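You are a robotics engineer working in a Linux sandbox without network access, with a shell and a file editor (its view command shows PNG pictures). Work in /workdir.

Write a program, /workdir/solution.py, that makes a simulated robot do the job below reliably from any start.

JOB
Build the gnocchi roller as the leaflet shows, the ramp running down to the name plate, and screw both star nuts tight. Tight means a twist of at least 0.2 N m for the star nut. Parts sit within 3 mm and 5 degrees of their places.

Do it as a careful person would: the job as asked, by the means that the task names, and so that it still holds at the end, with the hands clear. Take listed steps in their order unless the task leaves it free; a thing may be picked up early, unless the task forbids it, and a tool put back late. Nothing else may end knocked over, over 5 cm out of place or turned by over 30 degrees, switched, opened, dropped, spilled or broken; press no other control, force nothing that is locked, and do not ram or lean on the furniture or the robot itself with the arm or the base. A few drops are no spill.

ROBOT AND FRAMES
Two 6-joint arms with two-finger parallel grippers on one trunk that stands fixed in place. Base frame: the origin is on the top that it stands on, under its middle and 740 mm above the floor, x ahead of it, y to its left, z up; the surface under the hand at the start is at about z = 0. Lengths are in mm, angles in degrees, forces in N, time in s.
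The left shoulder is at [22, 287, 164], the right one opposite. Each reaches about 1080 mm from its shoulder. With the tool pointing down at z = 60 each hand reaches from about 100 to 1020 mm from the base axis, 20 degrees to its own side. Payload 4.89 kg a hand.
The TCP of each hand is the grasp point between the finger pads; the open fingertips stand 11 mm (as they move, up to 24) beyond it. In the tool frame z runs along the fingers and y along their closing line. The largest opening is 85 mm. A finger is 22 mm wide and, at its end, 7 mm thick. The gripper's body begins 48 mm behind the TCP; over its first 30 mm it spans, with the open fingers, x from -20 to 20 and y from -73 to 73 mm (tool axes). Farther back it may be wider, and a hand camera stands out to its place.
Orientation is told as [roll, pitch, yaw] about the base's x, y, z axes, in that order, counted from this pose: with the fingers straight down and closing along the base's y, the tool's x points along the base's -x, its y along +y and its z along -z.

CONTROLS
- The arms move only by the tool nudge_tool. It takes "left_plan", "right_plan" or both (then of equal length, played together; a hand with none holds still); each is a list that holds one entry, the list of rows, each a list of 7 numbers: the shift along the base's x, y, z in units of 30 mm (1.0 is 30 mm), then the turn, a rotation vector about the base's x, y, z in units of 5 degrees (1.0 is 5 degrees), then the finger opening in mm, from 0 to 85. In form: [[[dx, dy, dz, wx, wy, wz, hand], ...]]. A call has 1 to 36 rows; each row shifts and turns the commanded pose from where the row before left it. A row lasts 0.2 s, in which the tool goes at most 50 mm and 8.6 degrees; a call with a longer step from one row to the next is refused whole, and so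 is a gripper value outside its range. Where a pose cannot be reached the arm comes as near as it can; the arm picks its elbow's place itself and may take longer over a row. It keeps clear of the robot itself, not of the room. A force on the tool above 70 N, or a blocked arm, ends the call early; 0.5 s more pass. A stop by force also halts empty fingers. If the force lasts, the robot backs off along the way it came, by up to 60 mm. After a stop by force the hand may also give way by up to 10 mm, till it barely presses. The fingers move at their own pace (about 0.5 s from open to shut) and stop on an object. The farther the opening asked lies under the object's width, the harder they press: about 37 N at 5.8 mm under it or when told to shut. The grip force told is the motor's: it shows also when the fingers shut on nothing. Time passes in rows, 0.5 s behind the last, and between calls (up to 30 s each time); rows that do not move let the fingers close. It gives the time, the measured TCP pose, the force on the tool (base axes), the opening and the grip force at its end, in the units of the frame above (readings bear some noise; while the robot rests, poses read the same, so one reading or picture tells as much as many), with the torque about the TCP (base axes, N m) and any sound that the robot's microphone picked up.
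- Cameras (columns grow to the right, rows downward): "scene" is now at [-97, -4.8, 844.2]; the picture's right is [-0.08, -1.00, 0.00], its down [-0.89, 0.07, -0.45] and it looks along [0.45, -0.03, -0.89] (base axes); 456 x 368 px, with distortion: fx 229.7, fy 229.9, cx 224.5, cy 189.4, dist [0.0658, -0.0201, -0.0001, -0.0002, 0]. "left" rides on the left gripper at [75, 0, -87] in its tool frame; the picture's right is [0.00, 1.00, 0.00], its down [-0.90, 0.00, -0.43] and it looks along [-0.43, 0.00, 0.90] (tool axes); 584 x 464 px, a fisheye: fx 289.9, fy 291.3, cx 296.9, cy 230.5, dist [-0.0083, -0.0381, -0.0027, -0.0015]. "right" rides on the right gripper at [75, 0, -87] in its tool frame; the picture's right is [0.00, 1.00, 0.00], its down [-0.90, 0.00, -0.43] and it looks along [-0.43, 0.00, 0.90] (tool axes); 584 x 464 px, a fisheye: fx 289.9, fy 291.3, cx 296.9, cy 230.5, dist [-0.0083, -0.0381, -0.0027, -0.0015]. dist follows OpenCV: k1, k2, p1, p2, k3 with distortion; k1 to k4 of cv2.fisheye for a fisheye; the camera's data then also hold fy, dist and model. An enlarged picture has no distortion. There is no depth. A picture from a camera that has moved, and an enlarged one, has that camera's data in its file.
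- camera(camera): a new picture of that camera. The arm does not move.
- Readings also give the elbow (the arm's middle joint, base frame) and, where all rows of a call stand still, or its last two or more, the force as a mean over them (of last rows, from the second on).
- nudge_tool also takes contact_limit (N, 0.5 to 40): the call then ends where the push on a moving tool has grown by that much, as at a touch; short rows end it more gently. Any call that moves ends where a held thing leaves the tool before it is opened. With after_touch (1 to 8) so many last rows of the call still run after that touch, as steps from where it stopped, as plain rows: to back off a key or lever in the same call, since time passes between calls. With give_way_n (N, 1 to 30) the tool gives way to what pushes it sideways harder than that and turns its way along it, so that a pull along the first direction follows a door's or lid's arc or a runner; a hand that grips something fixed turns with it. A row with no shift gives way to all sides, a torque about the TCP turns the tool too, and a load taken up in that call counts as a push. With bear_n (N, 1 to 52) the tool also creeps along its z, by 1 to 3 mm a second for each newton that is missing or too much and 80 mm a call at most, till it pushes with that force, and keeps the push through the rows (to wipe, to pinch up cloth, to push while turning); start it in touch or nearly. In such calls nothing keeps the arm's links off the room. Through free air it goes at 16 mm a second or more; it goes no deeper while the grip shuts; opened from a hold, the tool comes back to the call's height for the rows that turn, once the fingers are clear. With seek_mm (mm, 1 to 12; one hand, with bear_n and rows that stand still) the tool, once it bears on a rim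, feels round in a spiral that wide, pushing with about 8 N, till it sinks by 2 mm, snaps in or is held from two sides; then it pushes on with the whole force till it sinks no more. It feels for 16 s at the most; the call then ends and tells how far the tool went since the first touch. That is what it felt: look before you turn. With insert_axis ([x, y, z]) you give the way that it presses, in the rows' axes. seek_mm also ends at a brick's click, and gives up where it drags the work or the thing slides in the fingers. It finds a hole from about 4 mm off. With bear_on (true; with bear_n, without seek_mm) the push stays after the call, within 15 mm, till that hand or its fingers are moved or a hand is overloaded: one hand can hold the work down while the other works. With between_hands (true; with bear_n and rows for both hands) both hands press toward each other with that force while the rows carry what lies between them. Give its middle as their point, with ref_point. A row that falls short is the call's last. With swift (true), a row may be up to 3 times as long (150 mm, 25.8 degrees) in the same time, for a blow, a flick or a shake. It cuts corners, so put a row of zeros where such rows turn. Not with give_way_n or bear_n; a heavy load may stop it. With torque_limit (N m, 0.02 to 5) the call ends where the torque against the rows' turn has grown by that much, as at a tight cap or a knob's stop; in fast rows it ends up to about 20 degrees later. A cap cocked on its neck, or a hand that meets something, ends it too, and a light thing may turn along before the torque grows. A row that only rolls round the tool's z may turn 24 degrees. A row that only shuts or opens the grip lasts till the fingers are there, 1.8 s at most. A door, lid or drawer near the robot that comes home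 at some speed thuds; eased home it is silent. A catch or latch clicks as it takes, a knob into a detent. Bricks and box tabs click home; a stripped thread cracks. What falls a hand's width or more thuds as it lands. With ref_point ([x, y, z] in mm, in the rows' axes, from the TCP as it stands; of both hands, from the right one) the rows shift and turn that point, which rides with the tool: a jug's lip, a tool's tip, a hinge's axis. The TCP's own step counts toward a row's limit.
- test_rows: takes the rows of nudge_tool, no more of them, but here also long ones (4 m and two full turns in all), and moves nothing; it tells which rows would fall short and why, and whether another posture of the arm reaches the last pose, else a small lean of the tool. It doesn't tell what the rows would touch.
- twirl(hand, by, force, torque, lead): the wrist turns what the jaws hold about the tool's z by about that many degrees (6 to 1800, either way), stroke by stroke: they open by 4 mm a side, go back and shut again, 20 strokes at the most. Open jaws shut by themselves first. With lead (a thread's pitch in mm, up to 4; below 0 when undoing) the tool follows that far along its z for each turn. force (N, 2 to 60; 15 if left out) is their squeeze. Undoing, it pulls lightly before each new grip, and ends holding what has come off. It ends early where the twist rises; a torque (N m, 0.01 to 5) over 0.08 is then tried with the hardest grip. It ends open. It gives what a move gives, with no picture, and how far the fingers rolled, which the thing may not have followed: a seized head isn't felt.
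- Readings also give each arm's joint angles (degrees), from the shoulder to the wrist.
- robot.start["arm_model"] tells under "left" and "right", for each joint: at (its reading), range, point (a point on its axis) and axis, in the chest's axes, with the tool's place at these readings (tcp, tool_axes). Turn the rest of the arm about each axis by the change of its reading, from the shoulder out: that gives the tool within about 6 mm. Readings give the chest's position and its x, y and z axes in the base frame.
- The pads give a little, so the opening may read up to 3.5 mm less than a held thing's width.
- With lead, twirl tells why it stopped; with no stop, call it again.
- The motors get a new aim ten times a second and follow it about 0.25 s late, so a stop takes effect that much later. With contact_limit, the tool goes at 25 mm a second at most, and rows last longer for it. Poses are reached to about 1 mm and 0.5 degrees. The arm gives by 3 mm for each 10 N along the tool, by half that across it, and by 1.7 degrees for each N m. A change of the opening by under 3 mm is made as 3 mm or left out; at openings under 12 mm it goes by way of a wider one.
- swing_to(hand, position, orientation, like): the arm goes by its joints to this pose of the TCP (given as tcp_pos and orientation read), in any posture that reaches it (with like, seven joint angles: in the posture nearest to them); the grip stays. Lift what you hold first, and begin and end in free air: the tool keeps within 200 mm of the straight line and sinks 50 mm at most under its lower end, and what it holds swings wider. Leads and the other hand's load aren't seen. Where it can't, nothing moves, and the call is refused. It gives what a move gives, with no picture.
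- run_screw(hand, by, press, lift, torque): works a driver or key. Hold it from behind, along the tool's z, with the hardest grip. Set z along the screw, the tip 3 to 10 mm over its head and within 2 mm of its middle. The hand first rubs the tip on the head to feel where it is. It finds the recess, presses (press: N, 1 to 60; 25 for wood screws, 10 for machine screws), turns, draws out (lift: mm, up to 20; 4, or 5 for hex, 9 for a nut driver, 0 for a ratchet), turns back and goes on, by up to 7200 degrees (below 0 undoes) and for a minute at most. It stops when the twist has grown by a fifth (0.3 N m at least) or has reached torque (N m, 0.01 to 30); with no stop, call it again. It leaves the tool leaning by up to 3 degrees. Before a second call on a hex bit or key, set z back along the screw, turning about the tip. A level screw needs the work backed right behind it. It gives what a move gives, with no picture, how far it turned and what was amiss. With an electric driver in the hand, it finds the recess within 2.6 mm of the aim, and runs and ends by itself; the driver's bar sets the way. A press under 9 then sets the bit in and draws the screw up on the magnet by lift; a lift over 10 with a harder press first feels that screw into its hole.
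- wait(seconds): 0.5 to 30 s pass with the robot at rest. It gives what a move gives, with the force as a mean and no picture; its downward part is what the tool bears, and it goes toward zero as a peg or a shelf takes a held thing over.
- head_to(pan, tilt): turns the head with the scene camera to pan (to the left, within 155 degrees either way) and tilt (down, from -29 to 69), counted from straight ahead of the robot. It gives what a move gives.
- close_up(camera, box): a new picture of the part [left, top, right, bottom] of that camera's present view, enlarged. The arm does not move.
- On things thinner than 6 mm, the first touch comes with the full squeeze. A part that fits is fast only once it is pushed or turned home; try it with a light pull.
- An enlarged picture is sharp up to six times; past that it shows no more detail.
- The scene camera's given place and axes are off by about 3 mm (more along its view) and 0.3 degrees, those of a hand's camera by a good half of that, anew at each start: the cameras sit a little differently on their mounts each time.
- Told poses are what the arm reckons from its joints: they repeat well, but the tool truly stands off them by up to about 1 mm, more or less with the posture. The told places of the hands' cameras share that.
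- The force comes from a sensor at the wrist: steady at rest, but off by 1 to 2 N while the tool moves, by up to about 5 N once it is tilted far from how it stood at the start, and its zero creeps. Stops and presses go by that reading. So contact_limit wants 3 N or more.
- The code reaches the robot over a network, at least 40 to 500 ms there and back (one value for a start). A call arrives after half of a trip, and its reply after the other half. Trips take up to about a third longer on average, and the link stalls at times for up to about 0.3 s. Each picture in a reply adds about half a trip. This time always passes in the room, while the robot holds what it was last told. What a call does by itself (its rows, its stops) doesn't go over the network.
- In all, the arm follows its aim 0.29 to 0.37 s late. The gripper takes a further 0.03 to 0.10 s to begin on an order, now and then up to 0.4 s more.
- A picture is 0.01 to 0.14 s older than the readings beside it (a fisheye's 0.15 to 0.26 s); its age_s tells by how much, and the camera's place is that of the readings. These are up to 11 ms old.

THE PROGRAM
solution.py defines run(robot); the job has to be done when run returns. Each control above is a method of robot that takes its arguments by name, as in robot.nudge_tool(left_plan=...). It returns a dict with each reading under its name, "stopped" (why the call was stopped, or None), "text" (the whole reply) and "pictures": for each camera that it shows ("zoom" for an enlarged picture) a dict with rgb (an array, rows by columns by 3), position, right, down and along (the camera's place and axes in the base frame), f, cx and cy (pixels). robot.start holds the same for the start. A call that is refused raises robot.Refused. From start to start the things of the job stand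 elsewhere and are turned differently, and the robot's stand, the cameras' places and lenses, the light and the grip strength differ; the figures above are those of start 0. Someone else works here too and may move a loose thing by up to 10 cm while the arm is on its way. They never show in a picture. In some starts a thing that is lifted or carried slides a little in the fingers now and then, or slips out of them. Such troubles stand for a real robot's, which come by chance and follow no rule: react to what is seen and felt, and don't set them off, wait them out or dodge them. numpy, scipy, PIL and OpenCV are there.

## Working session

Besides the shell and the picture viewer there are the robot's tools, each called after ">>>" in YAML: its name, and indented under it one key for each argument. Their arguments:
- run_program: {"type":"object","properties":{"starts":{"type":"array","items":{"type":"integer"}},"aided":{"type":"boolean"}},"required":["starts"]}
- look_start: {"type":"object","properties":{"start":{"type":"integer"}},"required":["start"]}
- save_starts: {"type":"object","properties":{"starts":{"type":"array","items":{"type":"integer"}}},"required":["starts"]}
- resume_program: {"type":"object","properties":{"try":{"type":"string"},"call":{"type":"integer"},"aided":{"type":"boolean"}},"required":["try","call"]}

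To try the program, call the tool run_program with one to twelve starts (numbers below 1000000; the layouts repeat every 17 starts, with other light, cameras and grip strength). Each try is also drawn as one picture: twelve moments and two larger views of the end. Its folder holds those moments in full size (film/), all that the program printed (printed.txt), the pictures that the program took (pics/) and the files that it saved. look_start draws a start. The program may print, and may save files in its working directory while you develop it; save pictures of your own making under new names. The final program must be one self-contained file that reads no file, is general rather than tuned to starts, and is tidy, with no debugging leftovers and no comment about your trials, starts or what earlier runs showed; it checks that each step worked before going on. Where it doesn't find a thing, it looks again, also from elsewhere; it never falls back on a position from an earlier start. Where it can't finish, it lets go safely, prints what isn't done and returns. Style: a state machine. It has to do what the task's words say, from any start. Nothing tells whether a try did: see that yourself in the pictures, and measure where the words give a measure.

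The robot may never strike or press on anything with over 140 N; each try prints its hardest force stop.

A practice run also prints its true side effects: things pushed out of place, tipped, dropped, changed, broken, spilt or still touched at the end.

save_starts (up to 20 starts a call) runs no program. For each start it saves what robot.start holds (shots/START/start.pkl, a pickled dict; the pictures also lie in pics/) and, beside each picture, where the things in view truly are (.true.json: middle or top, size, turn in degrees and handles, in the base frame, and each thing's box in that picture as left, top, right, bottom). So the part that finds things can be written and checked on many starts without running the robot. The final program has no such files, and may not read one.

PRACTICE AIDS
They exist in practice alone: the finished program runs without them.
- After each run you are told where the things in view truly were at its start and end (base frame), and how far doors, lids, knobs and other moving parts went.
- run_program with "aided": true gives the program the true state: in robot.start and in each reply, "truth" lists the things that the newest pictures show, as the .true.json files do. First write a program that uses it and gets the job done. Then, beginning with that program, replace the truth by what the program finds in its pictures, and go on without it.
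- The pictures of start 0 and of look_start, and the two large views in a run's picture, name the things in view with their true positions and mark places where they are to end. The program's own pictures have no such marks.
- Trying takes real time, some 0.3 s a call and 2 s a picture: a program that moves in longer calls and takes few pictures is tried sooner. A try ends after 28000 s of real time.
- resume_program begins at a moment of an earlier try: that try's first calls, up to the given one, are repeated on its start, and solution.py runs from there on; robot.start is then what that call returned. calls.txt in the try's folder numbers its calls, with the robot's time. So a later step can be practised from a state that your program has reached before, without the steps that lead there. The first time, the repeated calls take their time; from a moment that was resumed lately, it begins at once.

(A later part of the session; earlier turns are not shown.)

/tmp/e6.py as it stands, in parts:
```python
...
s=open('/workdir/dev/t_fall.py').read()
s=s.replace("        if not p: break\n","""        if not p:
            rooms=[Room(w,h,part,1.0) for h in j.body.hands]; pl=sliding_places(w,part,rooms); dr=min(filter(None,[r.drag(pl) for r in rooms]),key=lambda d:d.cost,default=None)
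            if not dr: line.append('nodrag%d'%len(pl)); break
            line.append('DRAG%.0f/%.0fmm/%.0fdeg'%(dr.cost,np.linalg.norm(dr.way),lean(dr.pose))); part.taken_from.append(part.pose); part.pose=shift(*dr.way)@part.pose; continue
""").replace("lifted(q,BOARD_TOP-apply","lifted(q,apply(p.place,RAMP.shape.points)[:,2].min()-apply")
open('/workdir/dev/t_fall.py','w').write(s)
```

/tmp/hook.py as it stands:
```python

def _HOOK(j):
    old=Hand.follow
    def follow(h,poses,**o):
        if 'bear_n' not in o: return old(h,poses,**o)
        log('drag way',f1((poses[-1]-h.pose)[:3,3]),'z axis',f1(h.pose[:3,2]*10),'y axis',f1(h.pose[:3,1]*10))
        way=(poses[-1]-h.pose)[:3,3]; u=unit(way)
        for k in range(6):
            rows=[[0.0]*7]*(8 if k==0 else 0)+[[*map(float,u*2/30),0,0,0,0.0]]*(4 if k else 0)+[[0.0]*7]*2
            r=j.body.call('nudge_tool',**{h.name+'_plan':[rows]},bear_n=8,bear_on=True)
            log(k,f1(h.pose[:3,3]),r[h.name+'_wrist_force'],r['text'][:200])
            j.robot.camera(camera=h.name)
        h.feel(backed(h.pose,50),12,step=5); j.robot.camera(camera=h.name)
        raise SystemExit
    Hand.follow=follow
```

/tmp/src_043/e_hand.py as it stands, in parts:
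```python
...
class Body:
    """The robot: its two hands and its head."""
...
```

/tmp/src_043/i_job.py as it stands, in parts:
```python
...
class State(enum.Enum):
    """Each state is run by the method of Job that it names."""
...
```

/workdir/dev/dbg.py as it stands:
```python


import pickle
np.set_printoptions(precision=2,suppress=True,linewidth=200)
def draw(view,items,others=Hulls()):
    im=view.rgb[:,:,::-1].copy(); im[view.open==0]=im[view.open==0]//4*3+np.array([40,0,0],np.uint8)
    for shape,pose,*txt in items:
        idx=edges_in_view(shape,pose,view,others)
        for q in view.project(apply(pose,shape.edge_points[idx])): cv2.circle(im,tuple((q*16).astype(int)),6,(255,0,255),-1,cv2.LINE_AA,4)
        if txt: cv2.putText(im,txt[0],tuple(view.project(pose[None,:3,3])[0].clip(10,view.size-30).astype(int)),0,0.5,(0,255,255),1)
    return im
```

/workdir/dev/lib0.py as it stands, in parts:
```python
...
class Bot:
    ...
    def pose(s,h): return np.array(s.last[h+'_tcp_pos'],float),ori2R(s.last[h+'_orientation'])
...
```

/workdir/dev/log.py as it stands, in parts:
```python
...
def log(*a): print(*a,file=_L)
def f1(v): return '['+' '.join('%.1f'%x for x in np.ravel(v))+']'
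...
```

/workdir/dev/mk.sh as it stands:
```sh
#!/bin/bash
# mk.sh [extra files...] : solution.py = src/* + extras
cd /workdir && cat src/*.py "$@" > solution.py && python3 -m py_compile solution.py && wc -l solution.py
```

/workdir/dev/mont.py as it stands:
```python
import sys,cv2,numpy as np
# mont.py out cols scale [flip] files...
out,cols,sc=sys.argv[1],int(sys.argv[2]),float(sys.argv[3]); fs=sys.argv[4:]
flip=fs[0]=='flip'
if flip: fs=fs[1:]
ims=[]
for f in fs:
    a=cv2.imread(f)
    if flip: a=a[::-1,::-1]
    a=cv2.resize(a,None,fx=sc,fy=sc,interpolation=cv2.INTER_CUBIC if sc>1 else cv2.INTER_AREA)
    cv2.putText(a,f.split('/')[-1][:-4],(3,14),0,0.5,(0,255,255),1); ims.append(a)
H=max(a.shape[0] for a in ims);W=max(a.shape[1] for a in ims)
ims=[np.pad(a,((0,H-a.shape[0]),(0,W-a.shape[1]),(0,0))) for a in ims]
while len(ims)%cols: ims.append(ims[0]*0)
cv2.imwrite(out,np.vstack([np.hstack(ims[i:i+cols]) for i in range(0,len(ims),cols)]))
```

```bash
cd /workdir && ls runs/043_start87 | grep -v -e snap -e "^d0" -e "^d1"; sed -n 338,352p runs/043_start87/calls.txt | cut -c1-260; sed -n 170,215p runs/043_start87/log.txt | cut -c1-190; cat src/f_kinds.py
```

```text
calls.txt
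film
film.png
log.txt
pics
printed.txt
solution.py
338 748.2 s test_rows
339 754.0 s nudge_tool
340 754.2 s close_up
341 756.6 s nudge_tool
342 756.9 s close_up
343 757.5 s test_rows
344 759.0 s nudge_tool
345 761.1 s nudge_tool
346 764.4 s nudge_tool
347 766.0 s nudge_tool
348 768.0 s nudge_tool
349 771.5 s nudge_tool
350 777.7 s nudge_tool
351 778.0 s close_up
352 778.4 s close_up
SURVEY t=732 cpu=107 wall=05:28:23 call~324 second star nut
   d064 missing []
CHOOSE t=737 cpu=110 wall=05:28:35 call~334 second star nut
  plan STAND right c14.8 w 26.2 open 44 44 lean 20>20 from [615.3 258.3 15.6] tilt1 yaw-16 to [474.2 295.8 16.1] tilt0 yaw0
APPROACH t=737 cpu=114 wall=05:28:49 call~338 second star nut
   see d065 star nut d [-0.5 -1.0 -0.1 -0.6 1.3 -0.1] m0.82 e0.86 c0.73 s1.00
   see d066 star nut d [0.7 0.8 0.4 0.3 -0.5 0.0] m0.87 e0.90 c0.80 s1.00
GRASP t=757 cpu=115 wall=05:28:57 call~343 second star nut
  SETBACK the fingers shut to 16 mm instead of 26
  gap 16.3
RECOVER t=766 cpu=115 wall=05:29:03 call~347 second star nut
SURVEY t=772 cpu=115 wall=05:29:06 call~349 second star nut
   note star nut [556.0 348.2 23.4] tilt79 yaw33 m0.64 moved 114
   d067 missing []
CHOOSE t=778 cpu=133 wall=05:29:35 call~359 second star nut
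  plan STAND right c18.5 w 26.2 open 44 44 lean 26>53 from [556.0 348.2 23.4] tilt79 yaw21 to [474.9 295.7 16.0] tilt0 yaw-150
APPROACH t=778 cpu=135 wall=05:29:49 call~361 second star nut
   see d068 star nut d [1.1 0.3 -1.5 4.8 -11.4 1.9] m0.87 e0.91 c0.78 s1.00
   see d069 star nut d [-0.4 0.1 0.7 0.2 0.1 -0.2] m0.84 e0.87 c0.77 s1.00
GRASP t=810 cpu=135 wall=05:29:58 call~366 second star nut
  gap 26.2
CARRY t=820 cpu=135 wall=05:30:03 call~370 second star nut
SET_DOWN t=832 cpu=136 wall=05:30:14 call~373 second star nut
   hold d070 [0.1 0.7 -1.3 -0.1 0.1 -0.0] m0.94 e0.99 c0.82 s0.53 gap 26.2
   hold d071 [-0.3 -0.3 0.1 -0.0 0.1 -0.0] m0.94 e0.99 c0.82 s0.54 gap 26.2
    ! nudge_tool row 11 (right hand): touch  [488.8 288.0 61.9] F [1.9 -0.6 1.9] T [-0.02, 0.04, 0.03] gap 26.2
    feel short by [0.2 0.4 5.2]
RELEASE t=839 cpu=137 wall=05:30:25 call~377 second star nut
VERIFY t=844 cpu=137 wall=05:30:28 call~379 second star nut
   see d072 star nut d [-0.5 0.1 -0.5 0.0 -0.0 -0.3] m0.80 e0.89 c0.58 s0.88
CHOOSE t=844 cpu=137 wall=05:30:30 call~380 second star nut
  plan MOUNT right c0.3 w 26.2 open 44 44 lean 0>0 from [474.4 296.2 14.8] tilt0 yaw-150 to [384.9 91.8 109.7] tilt0 yaw-131
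APPROACH t=844 cpu=138 wall=05:30:31 call~382 second star nut
   see d073 star nut d [1.7 0.8 0.5 0.7 -2.2 0.4] m0.88 e0.87 c0.92 s1.00
   see d074 star nut d [-1.1 -0.4 0.4 -1.0 1.8 0.1] m0.79 e0.84 c0.68 s1.00
GRASP t=853 cpu=139 wall=05:30:40 call~387 second star nut
  gap 26.2
CARRY t=867 cpu=139 wall=05:30:48 call~394 second star nut
INSERT t=874 cpu=139 wall=05:30:54 call~396 second star nut
   hold d075 [-0.9 0.5 0.3 -0.0 0.5 0.1] m0.90 e0.92 c0.85 s0.48 gap 26.2
   base d076 [-0.5 -0.1 0.3 0.0 0.0 0.1] m0.85 s0.98 to go [-0.6 -1.1 -55.6 0.6 -0.4 0.4]
   hold d077 [0.2 -0.6 0.1 0.0 0.2 0.0] m0.91 e0.92 c0.89 s0.46 gap 26.2
   base d078 [0.1 -0.2 -0.1 -0.0 0.0 -0.0] m0.85 s0.91 to go [0.6 0.2 -21.5 -0.2 -0.1 -0.1]
    ! nudge_tool row 6 (right hand): touch  [385.1 91.5 171.7] F [0.4 3.5 0.0] T [0.19, -0.07, -0.01] gap 26.2
    feel short by [0.9 1.0 8.2]
SCREW t=888 cpu=140 wall=05:31:11 call~405 second star nut


# ---------------------------------------------------------------- how things lie, are held and are set in

Grasp = collections.namedtuple("Grasp", "pose point width cost final widest")


def grasps(point, closing, approach, width, depth, leans, cost=0.0, final=True, widest=WIDEST):
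    """Tool poses that pinch a point along `closing`, with the fingertips `depth` beyond it. The tool comes
    along `approach`, leant about the closing line. Only final grasps are used to set the part in.
    The fingers have room to open to `widest`."""
    found = []
    for lean, side in itertools.product(leans, (1, -1)):
        pose = np.eye(4)
        pose[:3, 1] = side * unit(closing)
        pose[:3, 2] = apply(turn(unit(closing) * lean), unit(approach))
        pose[:3, 0] = np.cross(pose[:3, 1], pose[:3, 2])
        pose[:3, 3] = point + pose[:3, 2] * (depth - fingertip(width))
        found.append(Grasp(pose, np.array(point, float), width, cost, final, widest))
    return found


def leans(most, step=15):
    return range(-most, most + 1, step)


def both_ways(*angles):
    return [sign * angle for angle in angles for sign in (1, -1)]


def round_grasps(point, width, depth, angles, step=6, **options):
    """Grasps from all sides of an upright round piece."""
    return [grasp for angle in range(0, 180, step) for grasp in grasps(
        point, rot_z(angle)[:3, 0], -UP, width, depth, angles, **options)]


def barrel_grasps(x, step, angles, depths):
    """Grasps from all sides of a roller; deep ones at right angles to its axle are the best.
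    Where its sides are not free, it can be taken by the barrel's ends."""
    found = []
    for spin, lean, depth in itertools.product(range(0, 360, step), angles, depths):
        _, closing, approach = rot_x(spin)[:3, :3].T
        found += grasps((x, 0, 0), closing, approach, 35.4, depth, [lean], abs(lean) / 15 + (8 - depth) / 2)
    for approach in (rot_x(spin)[:3, 2] for spin in range(0, 360, 10)):
        found += grasps(-12 * approach, X, approach, 78, 5, [0], cost=2, final=False)
    return found


@dataclass(eq=False)
class Kind:
    """A sort of thing."""
    name: str
    shape: Shape
    colour: str
    rests: tuple = ([np.eye(4)],)       # the ways it can lie, in ranks from the commonest on
    stands: tuple = (np.eye(4),)        # the ways to put it down from which it can be set in
    lays: tuple = ()                    # ways to put it down that lead toward those
    likenesses: tuple = (np.eye(4),)    # the turns that leave it looking the same
    doubles: tuple = (np.eye(4),)       # the turns that leave its outline much the same
    grasps: tuple = ()
    entry: float = 0.0                  # how far it is lowered into its place
    sink: float = 0.0                   # how far its pegs go into holes when it is upright
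    axis: np.ndarray = None             # the axis that it may turn about in its place
    seats: tuple = ()                   # a board's holders for parts

    def __post_init__(self):
        self.key = self.shape.skin_points[self.shape.skin_colours == self.colour].mean(0)
        self.spread = 6 + 0.3 * self.shape.radius

    def rests_to(self, rank):
        return list(itertools.chain(*self.rests[:rank]))

    def ways_down(self, regrips):
        """The ways to put it down after which it has to be taken anew so often."""
        return (self.stands, self.lays, self.rests[-1] * bool(self.lays))[regrips - 1]

    def grasps_for(self, regrips):
        return [grasp for grasp in self.grasps if grasp.final or regrips]

    def tumbles(self):
        """Tilts of all sorts, as a part may have after a fall."""
        spacing = np.clip(1000 / self.shape.radius, 14, 20)
        ups = []
        for tilt in np.arange(spacing, 180, spacing):
            for bearing in np.linspace(0, 360, int(360 * np.sin(np.radians(tilt)) / spacing) + 1, endpoint=False):
                up = (rot_z(bearing) @ rot_x(tilt))[:3, 2]
                if not ups or max(np.max(ups @ like[:3, :3] @ up) for like in self.likenesses) < np.cos(
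                        np.radians(0.7 * spacing)):
                    ups.append(up)
        return [aligning(up, UP) for up in ups]

    def apart(self, a, b):
        """How far two poses are apart, as the largest shift of a corner."""
        corners = self.shape.corners
        return min(np.linalg.norm(apply(a @ like, corners) - apply(b, corners), axis=1).max()
                   for like in self.likenesses)

    def nearest(self, pose, other):
        """Of the poses that look like this one, the nearest to another."""
        return pose @ max(self.likenesses, key=lambda like: np.sum((pose @ like)[:3, :3] * other[:3, :3]))

    def offset(self, pose, place):
        """How a pose is off a place: sideways, upward, and by what angle."""
        error = inv(place) @ self.nearest(pose, place)
        angle = np.linalg.norm(rotvec(error))
        if self.axis is not None:
            angle = angle_between(error[:3, :3] @ self.axis, self.axis)
        return np.hypot(*error[:2, 3]), error[2, 3], angle


HALF_TURNS = [np.eye(4), rot_z(180)]
BASE = Kind("base", base_shape(), "teal")
LEAFLET = Kind("leaflet", leaflet_shape(), "paper")
MAST = Kind("mast", mast_shape(), "black")
RAMP = Kind("ramp", ramp_shape(), "wood", entry=12, sink=12,
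            rests=[[np.eye(4), rot_y(27), rot_y(-27)], [rot_y(90), rot_y(-90)], [rot_x(163.4), rot_x(-90)]],
            stands=[rot_y(angle) for angle in both_ways(27, 45)], lays=[rot_x(-90), rot_y(90), rot_y(-90)],
            doubles=[np.eye(4), shift(y=-81.9) @ rot_x(16.6) @ rot_y(180) @ shift(y=81.9)],
            grasps=grasps((0, 6, 15), X, -UP, 54, 6, range(-30, 46, 15))
            + grasps((0, 12, 19), X, -UP, 54, 4, leans(45), cost=1)
            + grasps((0, 14, 10), X, UP, 54, 5, [*leans(45), -37], final=False)
            + grasps((0, 28, 17), X, -Y, 54, 4, leans(30), final=False)
            + grasps((0, -16, 10), X, Y, 54, 3, leans(30), final=False)
            + grasps((17, 47, 18), UP, -X, 36, 3, leans(30), final=False)
            + grasps((-17, 47, 18), UP, X, 36, 3, leans(30), final=False))
FRAME = Kind("side frame", frame_shape(), "cream", likenesses=HALF_TURNS, entry=101,
             rests=[[np.eye(4)], [rot_y(90)], [rot_x(94.7), rot_x(180)]], lays=[rot_y(90), rot_x(94.7)],
             grasps=grasps((0, 0, 65), X, -UP, 16, 12, leans(45))
             + grasps((0, 0, 72), Y, -UP, 78.2, -2, both_ways(35, 45, 55), cost=3)
             + grasps((0, 0, 72), Y, -UP, 78.2, 3, both_ways(75, 90, 105), cost=1, final=False)
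             + grasps((0, 0, 72), Y, -UP, 78.2, -2, both_ways(65, 75, 90, 105, 115), cost=3, final=False)
             + grasps((5, 0, 75), Y, -X, 25.8, 2.5, [0], cost=2, final=False, widest=30)
             + grasps((-5, 0, 75), Y, X, 25.8, 2.5, [0], cost=2, final=False, widest=30)
             + grasps((0, 0, 40), X, UP, 16, 8, leans(135), final=False))
PLAIN_ROLLER = Kind("plain roller", roller_shape(crank=False), "wood", entry=38, axis=X,
                    grasps=barrel_grasps(0, 10, leans(36, 18), [8]),
                    likenesses=[half @ rot_x(angle) for half in HALF_TURNS for angle in range(0, 360, 10)])
CRANK_DOWN = [rot_x(-78), rot_x(78)]
CRANK_ROLLER = Kind("crank roller", roller_shape(crank=True), "wood", entry=38, axis=X,
                    grasps=barrel_grasps(12, 5, leans(18, 9), [8, 5]), rests=[CRANK_DOWN], stands=CRANK_DOWN)
HOPPER = Kind("hopper", hopper_shape(), "teal", likenesses=HALF_TURNS, entry=16,
              rests=[[np.eye(4)], [rot_x(108)], [rot_x(180)]], lays=[rot_x(108)],
              grasps=grasps((0, 0, 20), Y, -UP, 36.8, 9, leans(45))
              + grasps((0, 0, 24), X, -UP, 50.8, 4, leans(60), cost=2, final=False)
              + grasps((43, 0, 2.5), X, UP, 41.9, 4, leans(30), cost=2, final=False))
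NUT = Kind("star nut", nut_shape(), "black", entry=11, axis=UP,
           likenesses=[rot_z(angle) for angle in range(0, 360, 60)],
           rests=[[np.eye(4)], [rot_x(tilt) @ rot_z(spin) for tilt in (79, 90, 104, 118) for spin in (0, 30)],
                  [rot_x(180)]],
           lays=[rot_x(79) @ rot_z(angle) for angle in (0, 30)],
           grasps=round_grasps((0, 0, 35), 26.2, 3.5, [0], step=15)
           + round_grasps((0, 0, 35), 26.2, 3, both_ways(20, 35, 45, 53, 60), final=False)
           + round_grasps((0, 0, 13), 15, 2.5, both_ways(90, 105, 120, 135) + [180], final=False)
           + grasps((0, 0, 21), UP, X, 42, 2, range(0, 360, 15), cost=2, final=False))
PUSHER = Kind("dough pusher", pusher_shape(), "brown", likenesses=HALF_TURNS, entry=29,
              rests=[[np.eye(4)], [rot_x(77), rot_y(77), rot_x(109), rot_y(123)], [rot_x(180)]],
              lays=[rot_x(77), rot_y(77)],
              grasps=grasps((0, 0, 31.4), Y, -UP, 39.6, 4.5, leans(30))
              + round_grasps((0, 0, 52), 24, 7, leans(45), step=90, cost=3)
              + round_grasps((0, 0, 52), 24, 7, leans(60), cost=4, final=False)
              + grasps((0, 0, 30), UP, X, 60.5, 4, range(0, 360, 15), cost=2, final=False)
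              + grasps((0, 0, 14), X, UP, 42, 3, leans(90), cost=1, final=False)
              + grasps((0, 0, 14), Y, UP, 28, 3, leans(90), cost=1, final=False))
PEGS = (-75, 70), (-5, 70)
FRAME_BOARD = Kind("side frame board", board_shape(PEGS), "board", likenesses=HALF_TURNS,
                   seats=[(RAMP, shift(70, 60, BOARD_TOP) @ rot_z(180))]
                   + [(FRAME, shift(*peg, BOARD_TOP)) for peg in PEGS])
ROLLER_BOARD = Kind("roller board", board_shape(), "board", likenesses=HALF_TURNS,
                    seats=[(CRANK_ROLLER, shift(5, -20, 34) @ rot_z(90) @ rot_x(-78)),
                           (PLAIN_ROLLER, shift(-70, 40, 34) @ rot_z(90))])

Step = collections.namedtuple("Step", "name kind place spins", defaults=[(0,)])

# The leaflet's steps, with each part's place on the base. The crank is on the right, seen from the name plate,
# and may stand at any of its spins.
STEPS = [
    Step("ramp", RAMP, shift(0, -20, BASE_TOP)),
    Step("first side frame", FRAME, shift(-ROD_X, ROD_Y, BASE_TOP)),
    Step("second side frame", FRAME, shift(ROD_X, ROD_Y, BASE_TOP)),
    Step("plain roller", PLAIN_ROLLER, shift(0, ROD_Y + SLOT_Y, 85)),
    Step("crank roller", CRANK_ROLLER, shift(0, ROD_Y - SLOT_Y, 85), range(-170, 181, 10)),
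    Step("hopper", HOPPER, shift(0, ROD_Y, 105)),
    Step("first star nut", NUT, shift(-ROD_X, ROD_Y, 110)),
    Step("second star nut", NUT, shift(ROD_X, ROD_Y, 110)),
    Step("dough pusher", PUSHER, shift(0, ROD_Y, 110.7)),
]
```

```bash
cd /workdir && rm -f view/a.png; python3 dev/mont.py view/a.png 3 0.6 runs/043_start87/d065* runs/043_start87/d066* runs/043_start87/d068* runs/043_start84/d075* runs/043_start84/d076* runs/043_start81/d066*
```

```text
(no output)
```

View /workdir/view/a.png

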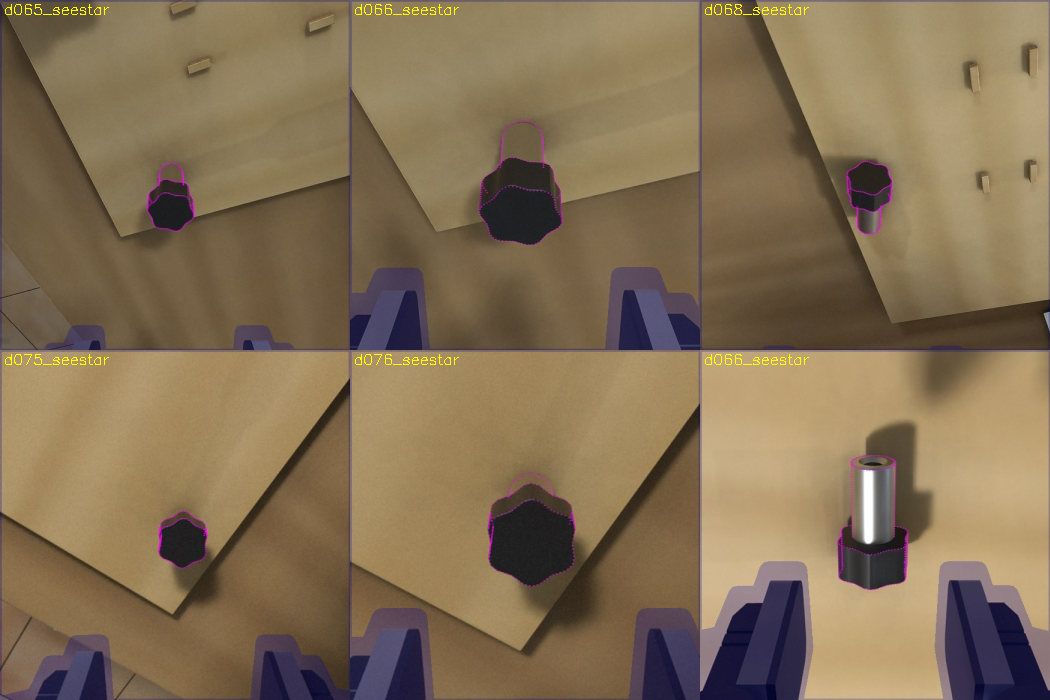

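```bash
cd /workdir && ls runs/043_start87/pics | wc -l; ls runs/043_start87/pics | tail -30; cat src/e_hand.py; cat dev/res.sh
```

```text
330
463_zoom.json
463_zoom.png
465_zoom.json
465_zoom.png
466_zoom.json
466_zoom.png
467_zoom.json
467_zoom.png
468_zoom.json
468_zoom.png
469_zoom.json
469_zoom.png
470_zoom.json
470_zoom.png
471_zoom.json
471_zoom.png
472_zoom.json
472_zoom.png
473_zoom.json
473_zoom.png
480_zoom.json
480_zoom.png
482_zoom.json
482_zoom.png
490_zoom.json
490_zoom.png
492_zoom.json
492_zoom.png
500_zoom.json
500_zoom.png


# ---------------------------------------------------------------- moving and looking

ROW_STEP, ROW_ANGLE = 35.0, 7.0
PARKS = {"left": shift(290, 210, 620) @ DOWNWARD, "right": shift(290, -210, 620) @ DOWNWARD}


class Setback(Exception):
    """Something did not go as meant."""


def rows_through(poses, opening):
    return [[*map(float, np.r_[(b[:3, 3] - a[:3, 3]) / 30, rotvec(b @ inv(a)) / 5]), float(opening)]
            for a, b in zip(poses, poses[1:])]


class Hand:
    """One arm with its gripper and its camera."""

    def __init__(self, body, name):
        self.body, self.name, self.opening = body, name, WIDEST
        start = body.robot.start
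        self.arm = Arm(start["arm_model"][name], np.array(start["chest position"]))
        self.read(start)
        self.camera = Camera(body.robot, name)
        self.mount = inv(self.pose) @ camera_pose(self.camera.lens)
        self.trail = []      # the way that it has come through free air since it was parked
        self.shunned = []    # poses at which something has gone wrong in the present step

    def read(self, reply):
        self.pose = shift(*reply[self.name + "_tcp_pos"])
        self.pose[:3, :3] = Rotation.from_euler("xyz", reply[self.name + "_orientation"], degrees=True).as_matrix()
        self.pose = self.pose @ DOWNWARD
        self.gap = reply[self.name + "_finger_gap"]

    @property
    def shape(self):
        return gripper_shape(int(np.clip(round(self.gap), 0, WIDEST)))

    def sweep(self, stops, step=ROW_STEP, step_angle=ROW_ANGLE):
        return np.array([pose for a, b in zip(stops, stops[1:]) for pose in self.arm.sweep(a, b, step, step_angle)[1:]])

    def follow(self, poses, **options):
        """Takes the tool through these poses, one to a row, and lets it come to rest.
        Returns why it stopped early, or None."""
        for first in range(0, len(poses), 32):
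            piece = [*straight(self.pose, poses[first], 45, 8), *poses[first + 1:first + 32]]
            rows = rows_through(piece + piece[-1:] * 2, self.opening)
            reply = self.body.call("nudge_tool", **{self.name + "_plan": [rows]}, **options)
            leaning = re.search(r"leant on something, up to \d\d+", reply["text"])
            stopped = reply["stopped"] or leaning and f"the arm {leaning[0]} N"
            distance, angle = between(self.pose, piece[-1])
            if stopped or distance > 8 or angle > 3:
                return stopped or "the arm fell short"
        return None

    def move(self, target, step=ROW_STEP, **options):
        """A straight move that has to arrive."""
        stopped = self.follow(straight(self.pose, target, step, ROW_ANGLE)[1:], **options)
        if stopped:
            raise Setback(stopped)

    def feel(self, target, force, step=2.5):
        """A slow straight move that ends at a touch. Returns why it stopped early, or None."""
        return self.follow(straight(self.pose, target, step, ROW_ANGLE)[1:], contact_limit=force)

    def travel(self, stops):
        """A move through free air, by way of these poses."""
        poses = [self.pose, *self.sweep([self.pose, *stops])]
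        stopped = self.follow(poses[1:])
        self.trail += poses[:np.argmin([sum(between(pose, self.pose)) for pose in poses])] + [self.pose]
        if stopped:
            raise Setback(stopped)

    def reaches(self, stops):
        """Whether the robot itself says that the hand can go by way of these poses."""
        poses = self.sweep([self.pose, *stops], 200, 45)
        rows = rows_through([self.pose, *poses[::-(len(poses) // 36 + 1)][::-1]], 60)
        try:
            reply = self.body.robot.test_rows(**{self.name + "_plan": [rows]})
        except self.body.robot.Refused:
            return False
        return "short" not in reply["text"]

    def grip(self, opening):
        self.opening = float(np.clip(opening, 0, WIDEST))
        self.follow([self.pose])

    def settle(self, target, within):
        """Closes in on a pose till the measured pose agrees with it."""
        for _ in range(4):
            if max(between(self.pose, target)) > within:
                self.move(target, step=10, contact_limit=12)

    def look(self, points, margin=10.0, tiles=1):
        """An enlarged view of the region of these points, made of tiles x tiles pictures."""
        eye = self.pose @ self.mount
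        pixels, lens = self.camera.pixels(eye, points), self.camera.lens
        scale = lens["f"] / np.linalg.norm(points - eye[:3, 3], axis=1).mean()
        half = np.clip(np.ptp(pixels, axis=0).max() / 2 + margin * scale, 50, 170)
        centre = np.array([lens["cx"], lens["cy"]])
        middle = ((pixels.min(0) + pixels.max(0)) / 2).clip(centre - 215 + half, centre + 215 - half)
        size = min(half, 1.15 * half / tiles)
        middles = middle + list(itertools.product(np.linspace(size - half, half - size, tiles), repeat=2))
        view = self.camera.zoom(np.c_[middles - size, middles + size])
        view.mask([apply(self.pose, solid.corners) for solid in self.shape.in_view.solids], 1.5)
        return view


class Body:
    """The robot: its two hands and its head."""

    def __init__(self, robot):
        self.robot = robot
        self.hands = [Hand(self, name) for name in HANDS]
        self.camera = Camera(robot, "scene")
        self.eye = None

    def call(self, control, **arguments):
        reply = getattr(self.robot, control)(**arguments)
        for hand in self.hands:
            hand.read(reply)
        return reply

    def face_table(self):
        self.call("head_to", pan=0, tilt=62)
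        self.eye = camera_pose(self.robot.camera(camera="scene")["pictures"]["scene"])

    def survey(self):
        """The head's view of the table."""
        tile = level(rectangle(158, 200), 0)
        tiles = [self.camera.pixels(self.eye, tile + [x, y, 0]) for x in (370, 85, 655) for y in (0, -370, 370)]
        view = self.camera.zoom([np.r_[corners.min(0), corners.max(0)] for corners in tiles])
        for hand in self.hands:
            view.mask([apply(hand.pose, solid.corners) for solid in hand.shape.in_view.solids], 8)
            view.mask([np.r_[a + radius * BALL, b + radius * BALL]
                       for a, b, radius in hand.arm.posture(hand.pose[None])[2]], 10)
        view.mask([solid.corners for solid in MAST.shape.hulls.solids], 8)
        return view
#!/bin/bash
# res.sh run call [hook.py] : debug build that resumes from a snapshot
cd /workdir; python3 -c "
import base64,zlib
print('_RESUME=%r'%base64.b64encode(zlib.compress(open('runs/$1/snap%04d.pkl'%$2,'rb').read())).decode())" > /tmp/resume_blob.py
dev/mk.sh dev/dbg.py dev/log.py /tmp/resume_blob.py $3
```

```bash
cd /workdir && cat > /tmp/hook_g.py <<'EOF'
def _HOOK(j):
    old=Body.call; n=[0]
    def call(s,control,**k):
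        r=old(s,control,**k); n[0]+=1
        p=s.robot.camera(camera=j.hand.name)
        cv2.imwrite('g%02d.png'%n[0],p['pictures'][j.hand.name]['rgb'][:,:,::-1])
        log('   >>',n[0],r['time'],f1(j.hand.pose[:3,3]),j.hand.gap,[(t.get('name'),t.get('middle') or t.get('top')) for t in p.get('truth',[]) if 'nut' in str(t.get('name'))], r['text'][-300:].replace('\n',' | ') if 'sound' in r['text'] or 'heard' in r['text'] else '')
        return r
    Body.call=call
    j.recover=lambda: State.DONE
    j.carry=lambda: State.DONE
EOF
dev/res.sh 043_start87 343 /tmp/hook_g.py
```

```text
2716 solution.py
```

>>> resume_program:
  try: "043_start87"
  call: 343
  aided: true

```text
start 87: the program crashed; ended at 758 s after 0 calls; force stops 0; side effects: none; picture: runs/044_start87/film.png
truly, at the start (base frame, mm): gnocchi roller base middle [364.0, 45.0, 61.0], turned 49.0 degrees; ridged ramp middle [148.0, -49.0, 28.0], turned -135.0 degrees; side frame middle [39.0, -145.0, 59.0], turned 45.0 degrees; side frame middle [88.0, -95.0, 59.0], turned 45.0 degrees; plain roller middle [424.0, 247.0, 34.0], turned 134.0 degrees; crank roller middle [514.0, 286.0, 30.0], turned 134.0 degrees; hopper middle [138.0, -248.0, 33.0], turned 41.0 degrees; dough pusher middle [519.0, 151.0, 46.0], turned 44.0 degrees; star nut middle [257.0, -146.0, 37.0], turned 45.0 degrees; star nut middle [615.0, 258.0, 37.0], turned 44.0 degrees; roller board middle [502.0, 267.0, 10.0], turned 44.0 degrees; gnocchi roller leaflet middle [184.0, 239.0, 133.0], turned 60.0 degrees
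truly, at the end (base frame, mm): gnocchi roller base middle [364.0, 44.0, 61.0], turned 49.0 degrees; ridged ramp middle [378.0, 32.0, 32.0], turned 49.0 degrees; side frame middle [384.0, 91.0, 63.0], turned 49.0 degrees; side frame middle [320.0, 17.0, 63.0], turned 49.0 degrees; plain roller middle [338.0, 67.0, 85.0], turned -131.0 degrees; crank roller middle [385.0, 60.0, 68.0], turned 49.0 degrees; hopper middle [353.0, 53.0, 122.0], turned 49.0 degrees; dough pusher middle [519.0, 151.0, 46.0], turned 44.0 degrees; star nut middle [320.0, 17.0, 131.0], turned 20.0 degrees; star nut middle [615.0, 258.0, 37.0], turned 44.0 degrees; roller board middle [502.0, 267.0, 10.0], turned 44.0 degrees; gnocchi roller leaflet middle [184.0, 239.0, 133.0], turned 60.0 degrees
Traceback (most recent call last):
  File "solution.py", line 2645, in run
    return j.run()
           ~~~~~^^
  File "solution.py", line 2009, in run
    state = getattr(self, state.value)()
  File "solution.py", line 2586, in <lambda>
    old=getattr(cls,name); setattr(cls,name,lambda self,*a,**k: f(old,self,*a,**k))
                                                                ~^^^^^^^^^^^^^^^^^
  File "solution.py", line 2602, in _
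    pickle.dump(snapshot(j,s),open('snap%04d.pkl'%_C[0],'wb'))
    ~~~~~~~~~~~^^^^^^^^^^^^^^^^^^^^^^^^^^^^^^^^^^^^^^^^^^^^^^^
AttributeError: Can't get local object '_HOOK.<locals>.<lambda>'
```

```bash
cd /workdir && sed -i 's/j.recover=lambda: /Job.recover=lambda j: /; s/j.carry=lambda: /Job.carry=lambda j: /' /tmp/hook_g.py && dev/res.sh 043_start87 343 /tmp/hook_g.py
```

```text
2716 solution.py
```

>>> resume_program:
  try: "043_start87"
  call: 343
  aided: true

```text
start 87: the program ran to its end; ended at 768 s after 8 calls; force stops 0; side effects: none; picture: runs/045_start87/film.png
truly, at the start (base frame, mm): gnocchi roller base middle [364.0, 45.0, 61.0], turned 49.0 degrees; ridged ramp middle [148.0, -49.0, 28.0], turned -135.0 degrees; side frame middle [39.0, -145.0, 59.0], turned 45.0 degrees; side frame middle [88.0, -95.0, 59.0], turned 45.0 degrees; plain roller middle [424.0, 247.0, 34.0], turned 134.0 degrees; crank roller middle [514.0, 286.0, 30.0], turned 134.0 degrees; hopper middle [138.0, -248.0, 33.0], turned 41.0 degrees; dough pusher middle [519.0, 151.0, 46.0], turned 44.0 degrees; star nut middle [257.0, -146.0, 37.0], turned 45.0 degrees; star nut middle [615.0, 258.0, 37.0], turned 44.0 degrees; roller board middle [502.0, 267.0, 10.0], turned 44.0 degrees; gnocchi roller leaflet middle [184.0, 239.0, 133.0], turned 60.0 degrees
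truly, at the end (base frame, mm): gnocchi roller base middle [364.0, 44.0, 61.0], turned 49.0 degrees; ridged ramp middle [378.0, 32.0, 32.0], turned 49.0 degrees; side frame middle [384.0, 91.0, 63.0], turned 49.0 degrees; side frame middle [320.0, 17.0, 63.0], turned 49.0 degrees; plain roller middle [338.0, 67.0, 85.0], turned -131.0 degrees; crank roller middle [385.0, 60.0, 68.0], turned 49.0 degrees; hopper middle [353.0, 53.0, 122.0], turned 49.0 degrees; dough pusher middle [519.0, 151.0, 46.0], turned 44.0 degrees; star nut middle [320.0, 17.0, 131.0], turned 20.0 degrees; star nut middle [566.0, 329.0, 27.0], turned 23.0 degrees; roller board middle [502.0, 267.0, 10.0], turned 44.0 degrees; gnocchi roller leaflet middle [184.0, 239.0, 133.0], turned 60.0 degrees
Setback in GRASP: the fingers shut to 16 mm instead of 26
```

```bash
cd /workdir && cat runs/045_start87/log.txt | cut -c1-400
```

```text
GRASP t=0 cpu=1 wall=05:53:43 call~343 second star nut
   >> 1 759.0 [592.8 247.4 127.9] 44.5 [('star nut', None), ('star nut', None)] 
   >> 2 761.5 [598.7 250.5 108.6] 44.5 [('star nut', None), ('star nut', None)] 
   >> 3 765.1 [610.0 255.3 70.7] 44.5 [('star nut', None), ('star nut', None)] 
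   >> 4 767.1 [610.0 255.3 70.7] 16.3 [('star nut', None), ('star nut', None)] 
  SETBACK the fingers shut to 16 mm instead of 26
  gap 16.3
```

```bash
cd /workdir && rm -f view/a.png; python3 dev/mont.py view/a.png 2 0.9 runs/045_start87/g0*.png
```

```text
(no output)
```

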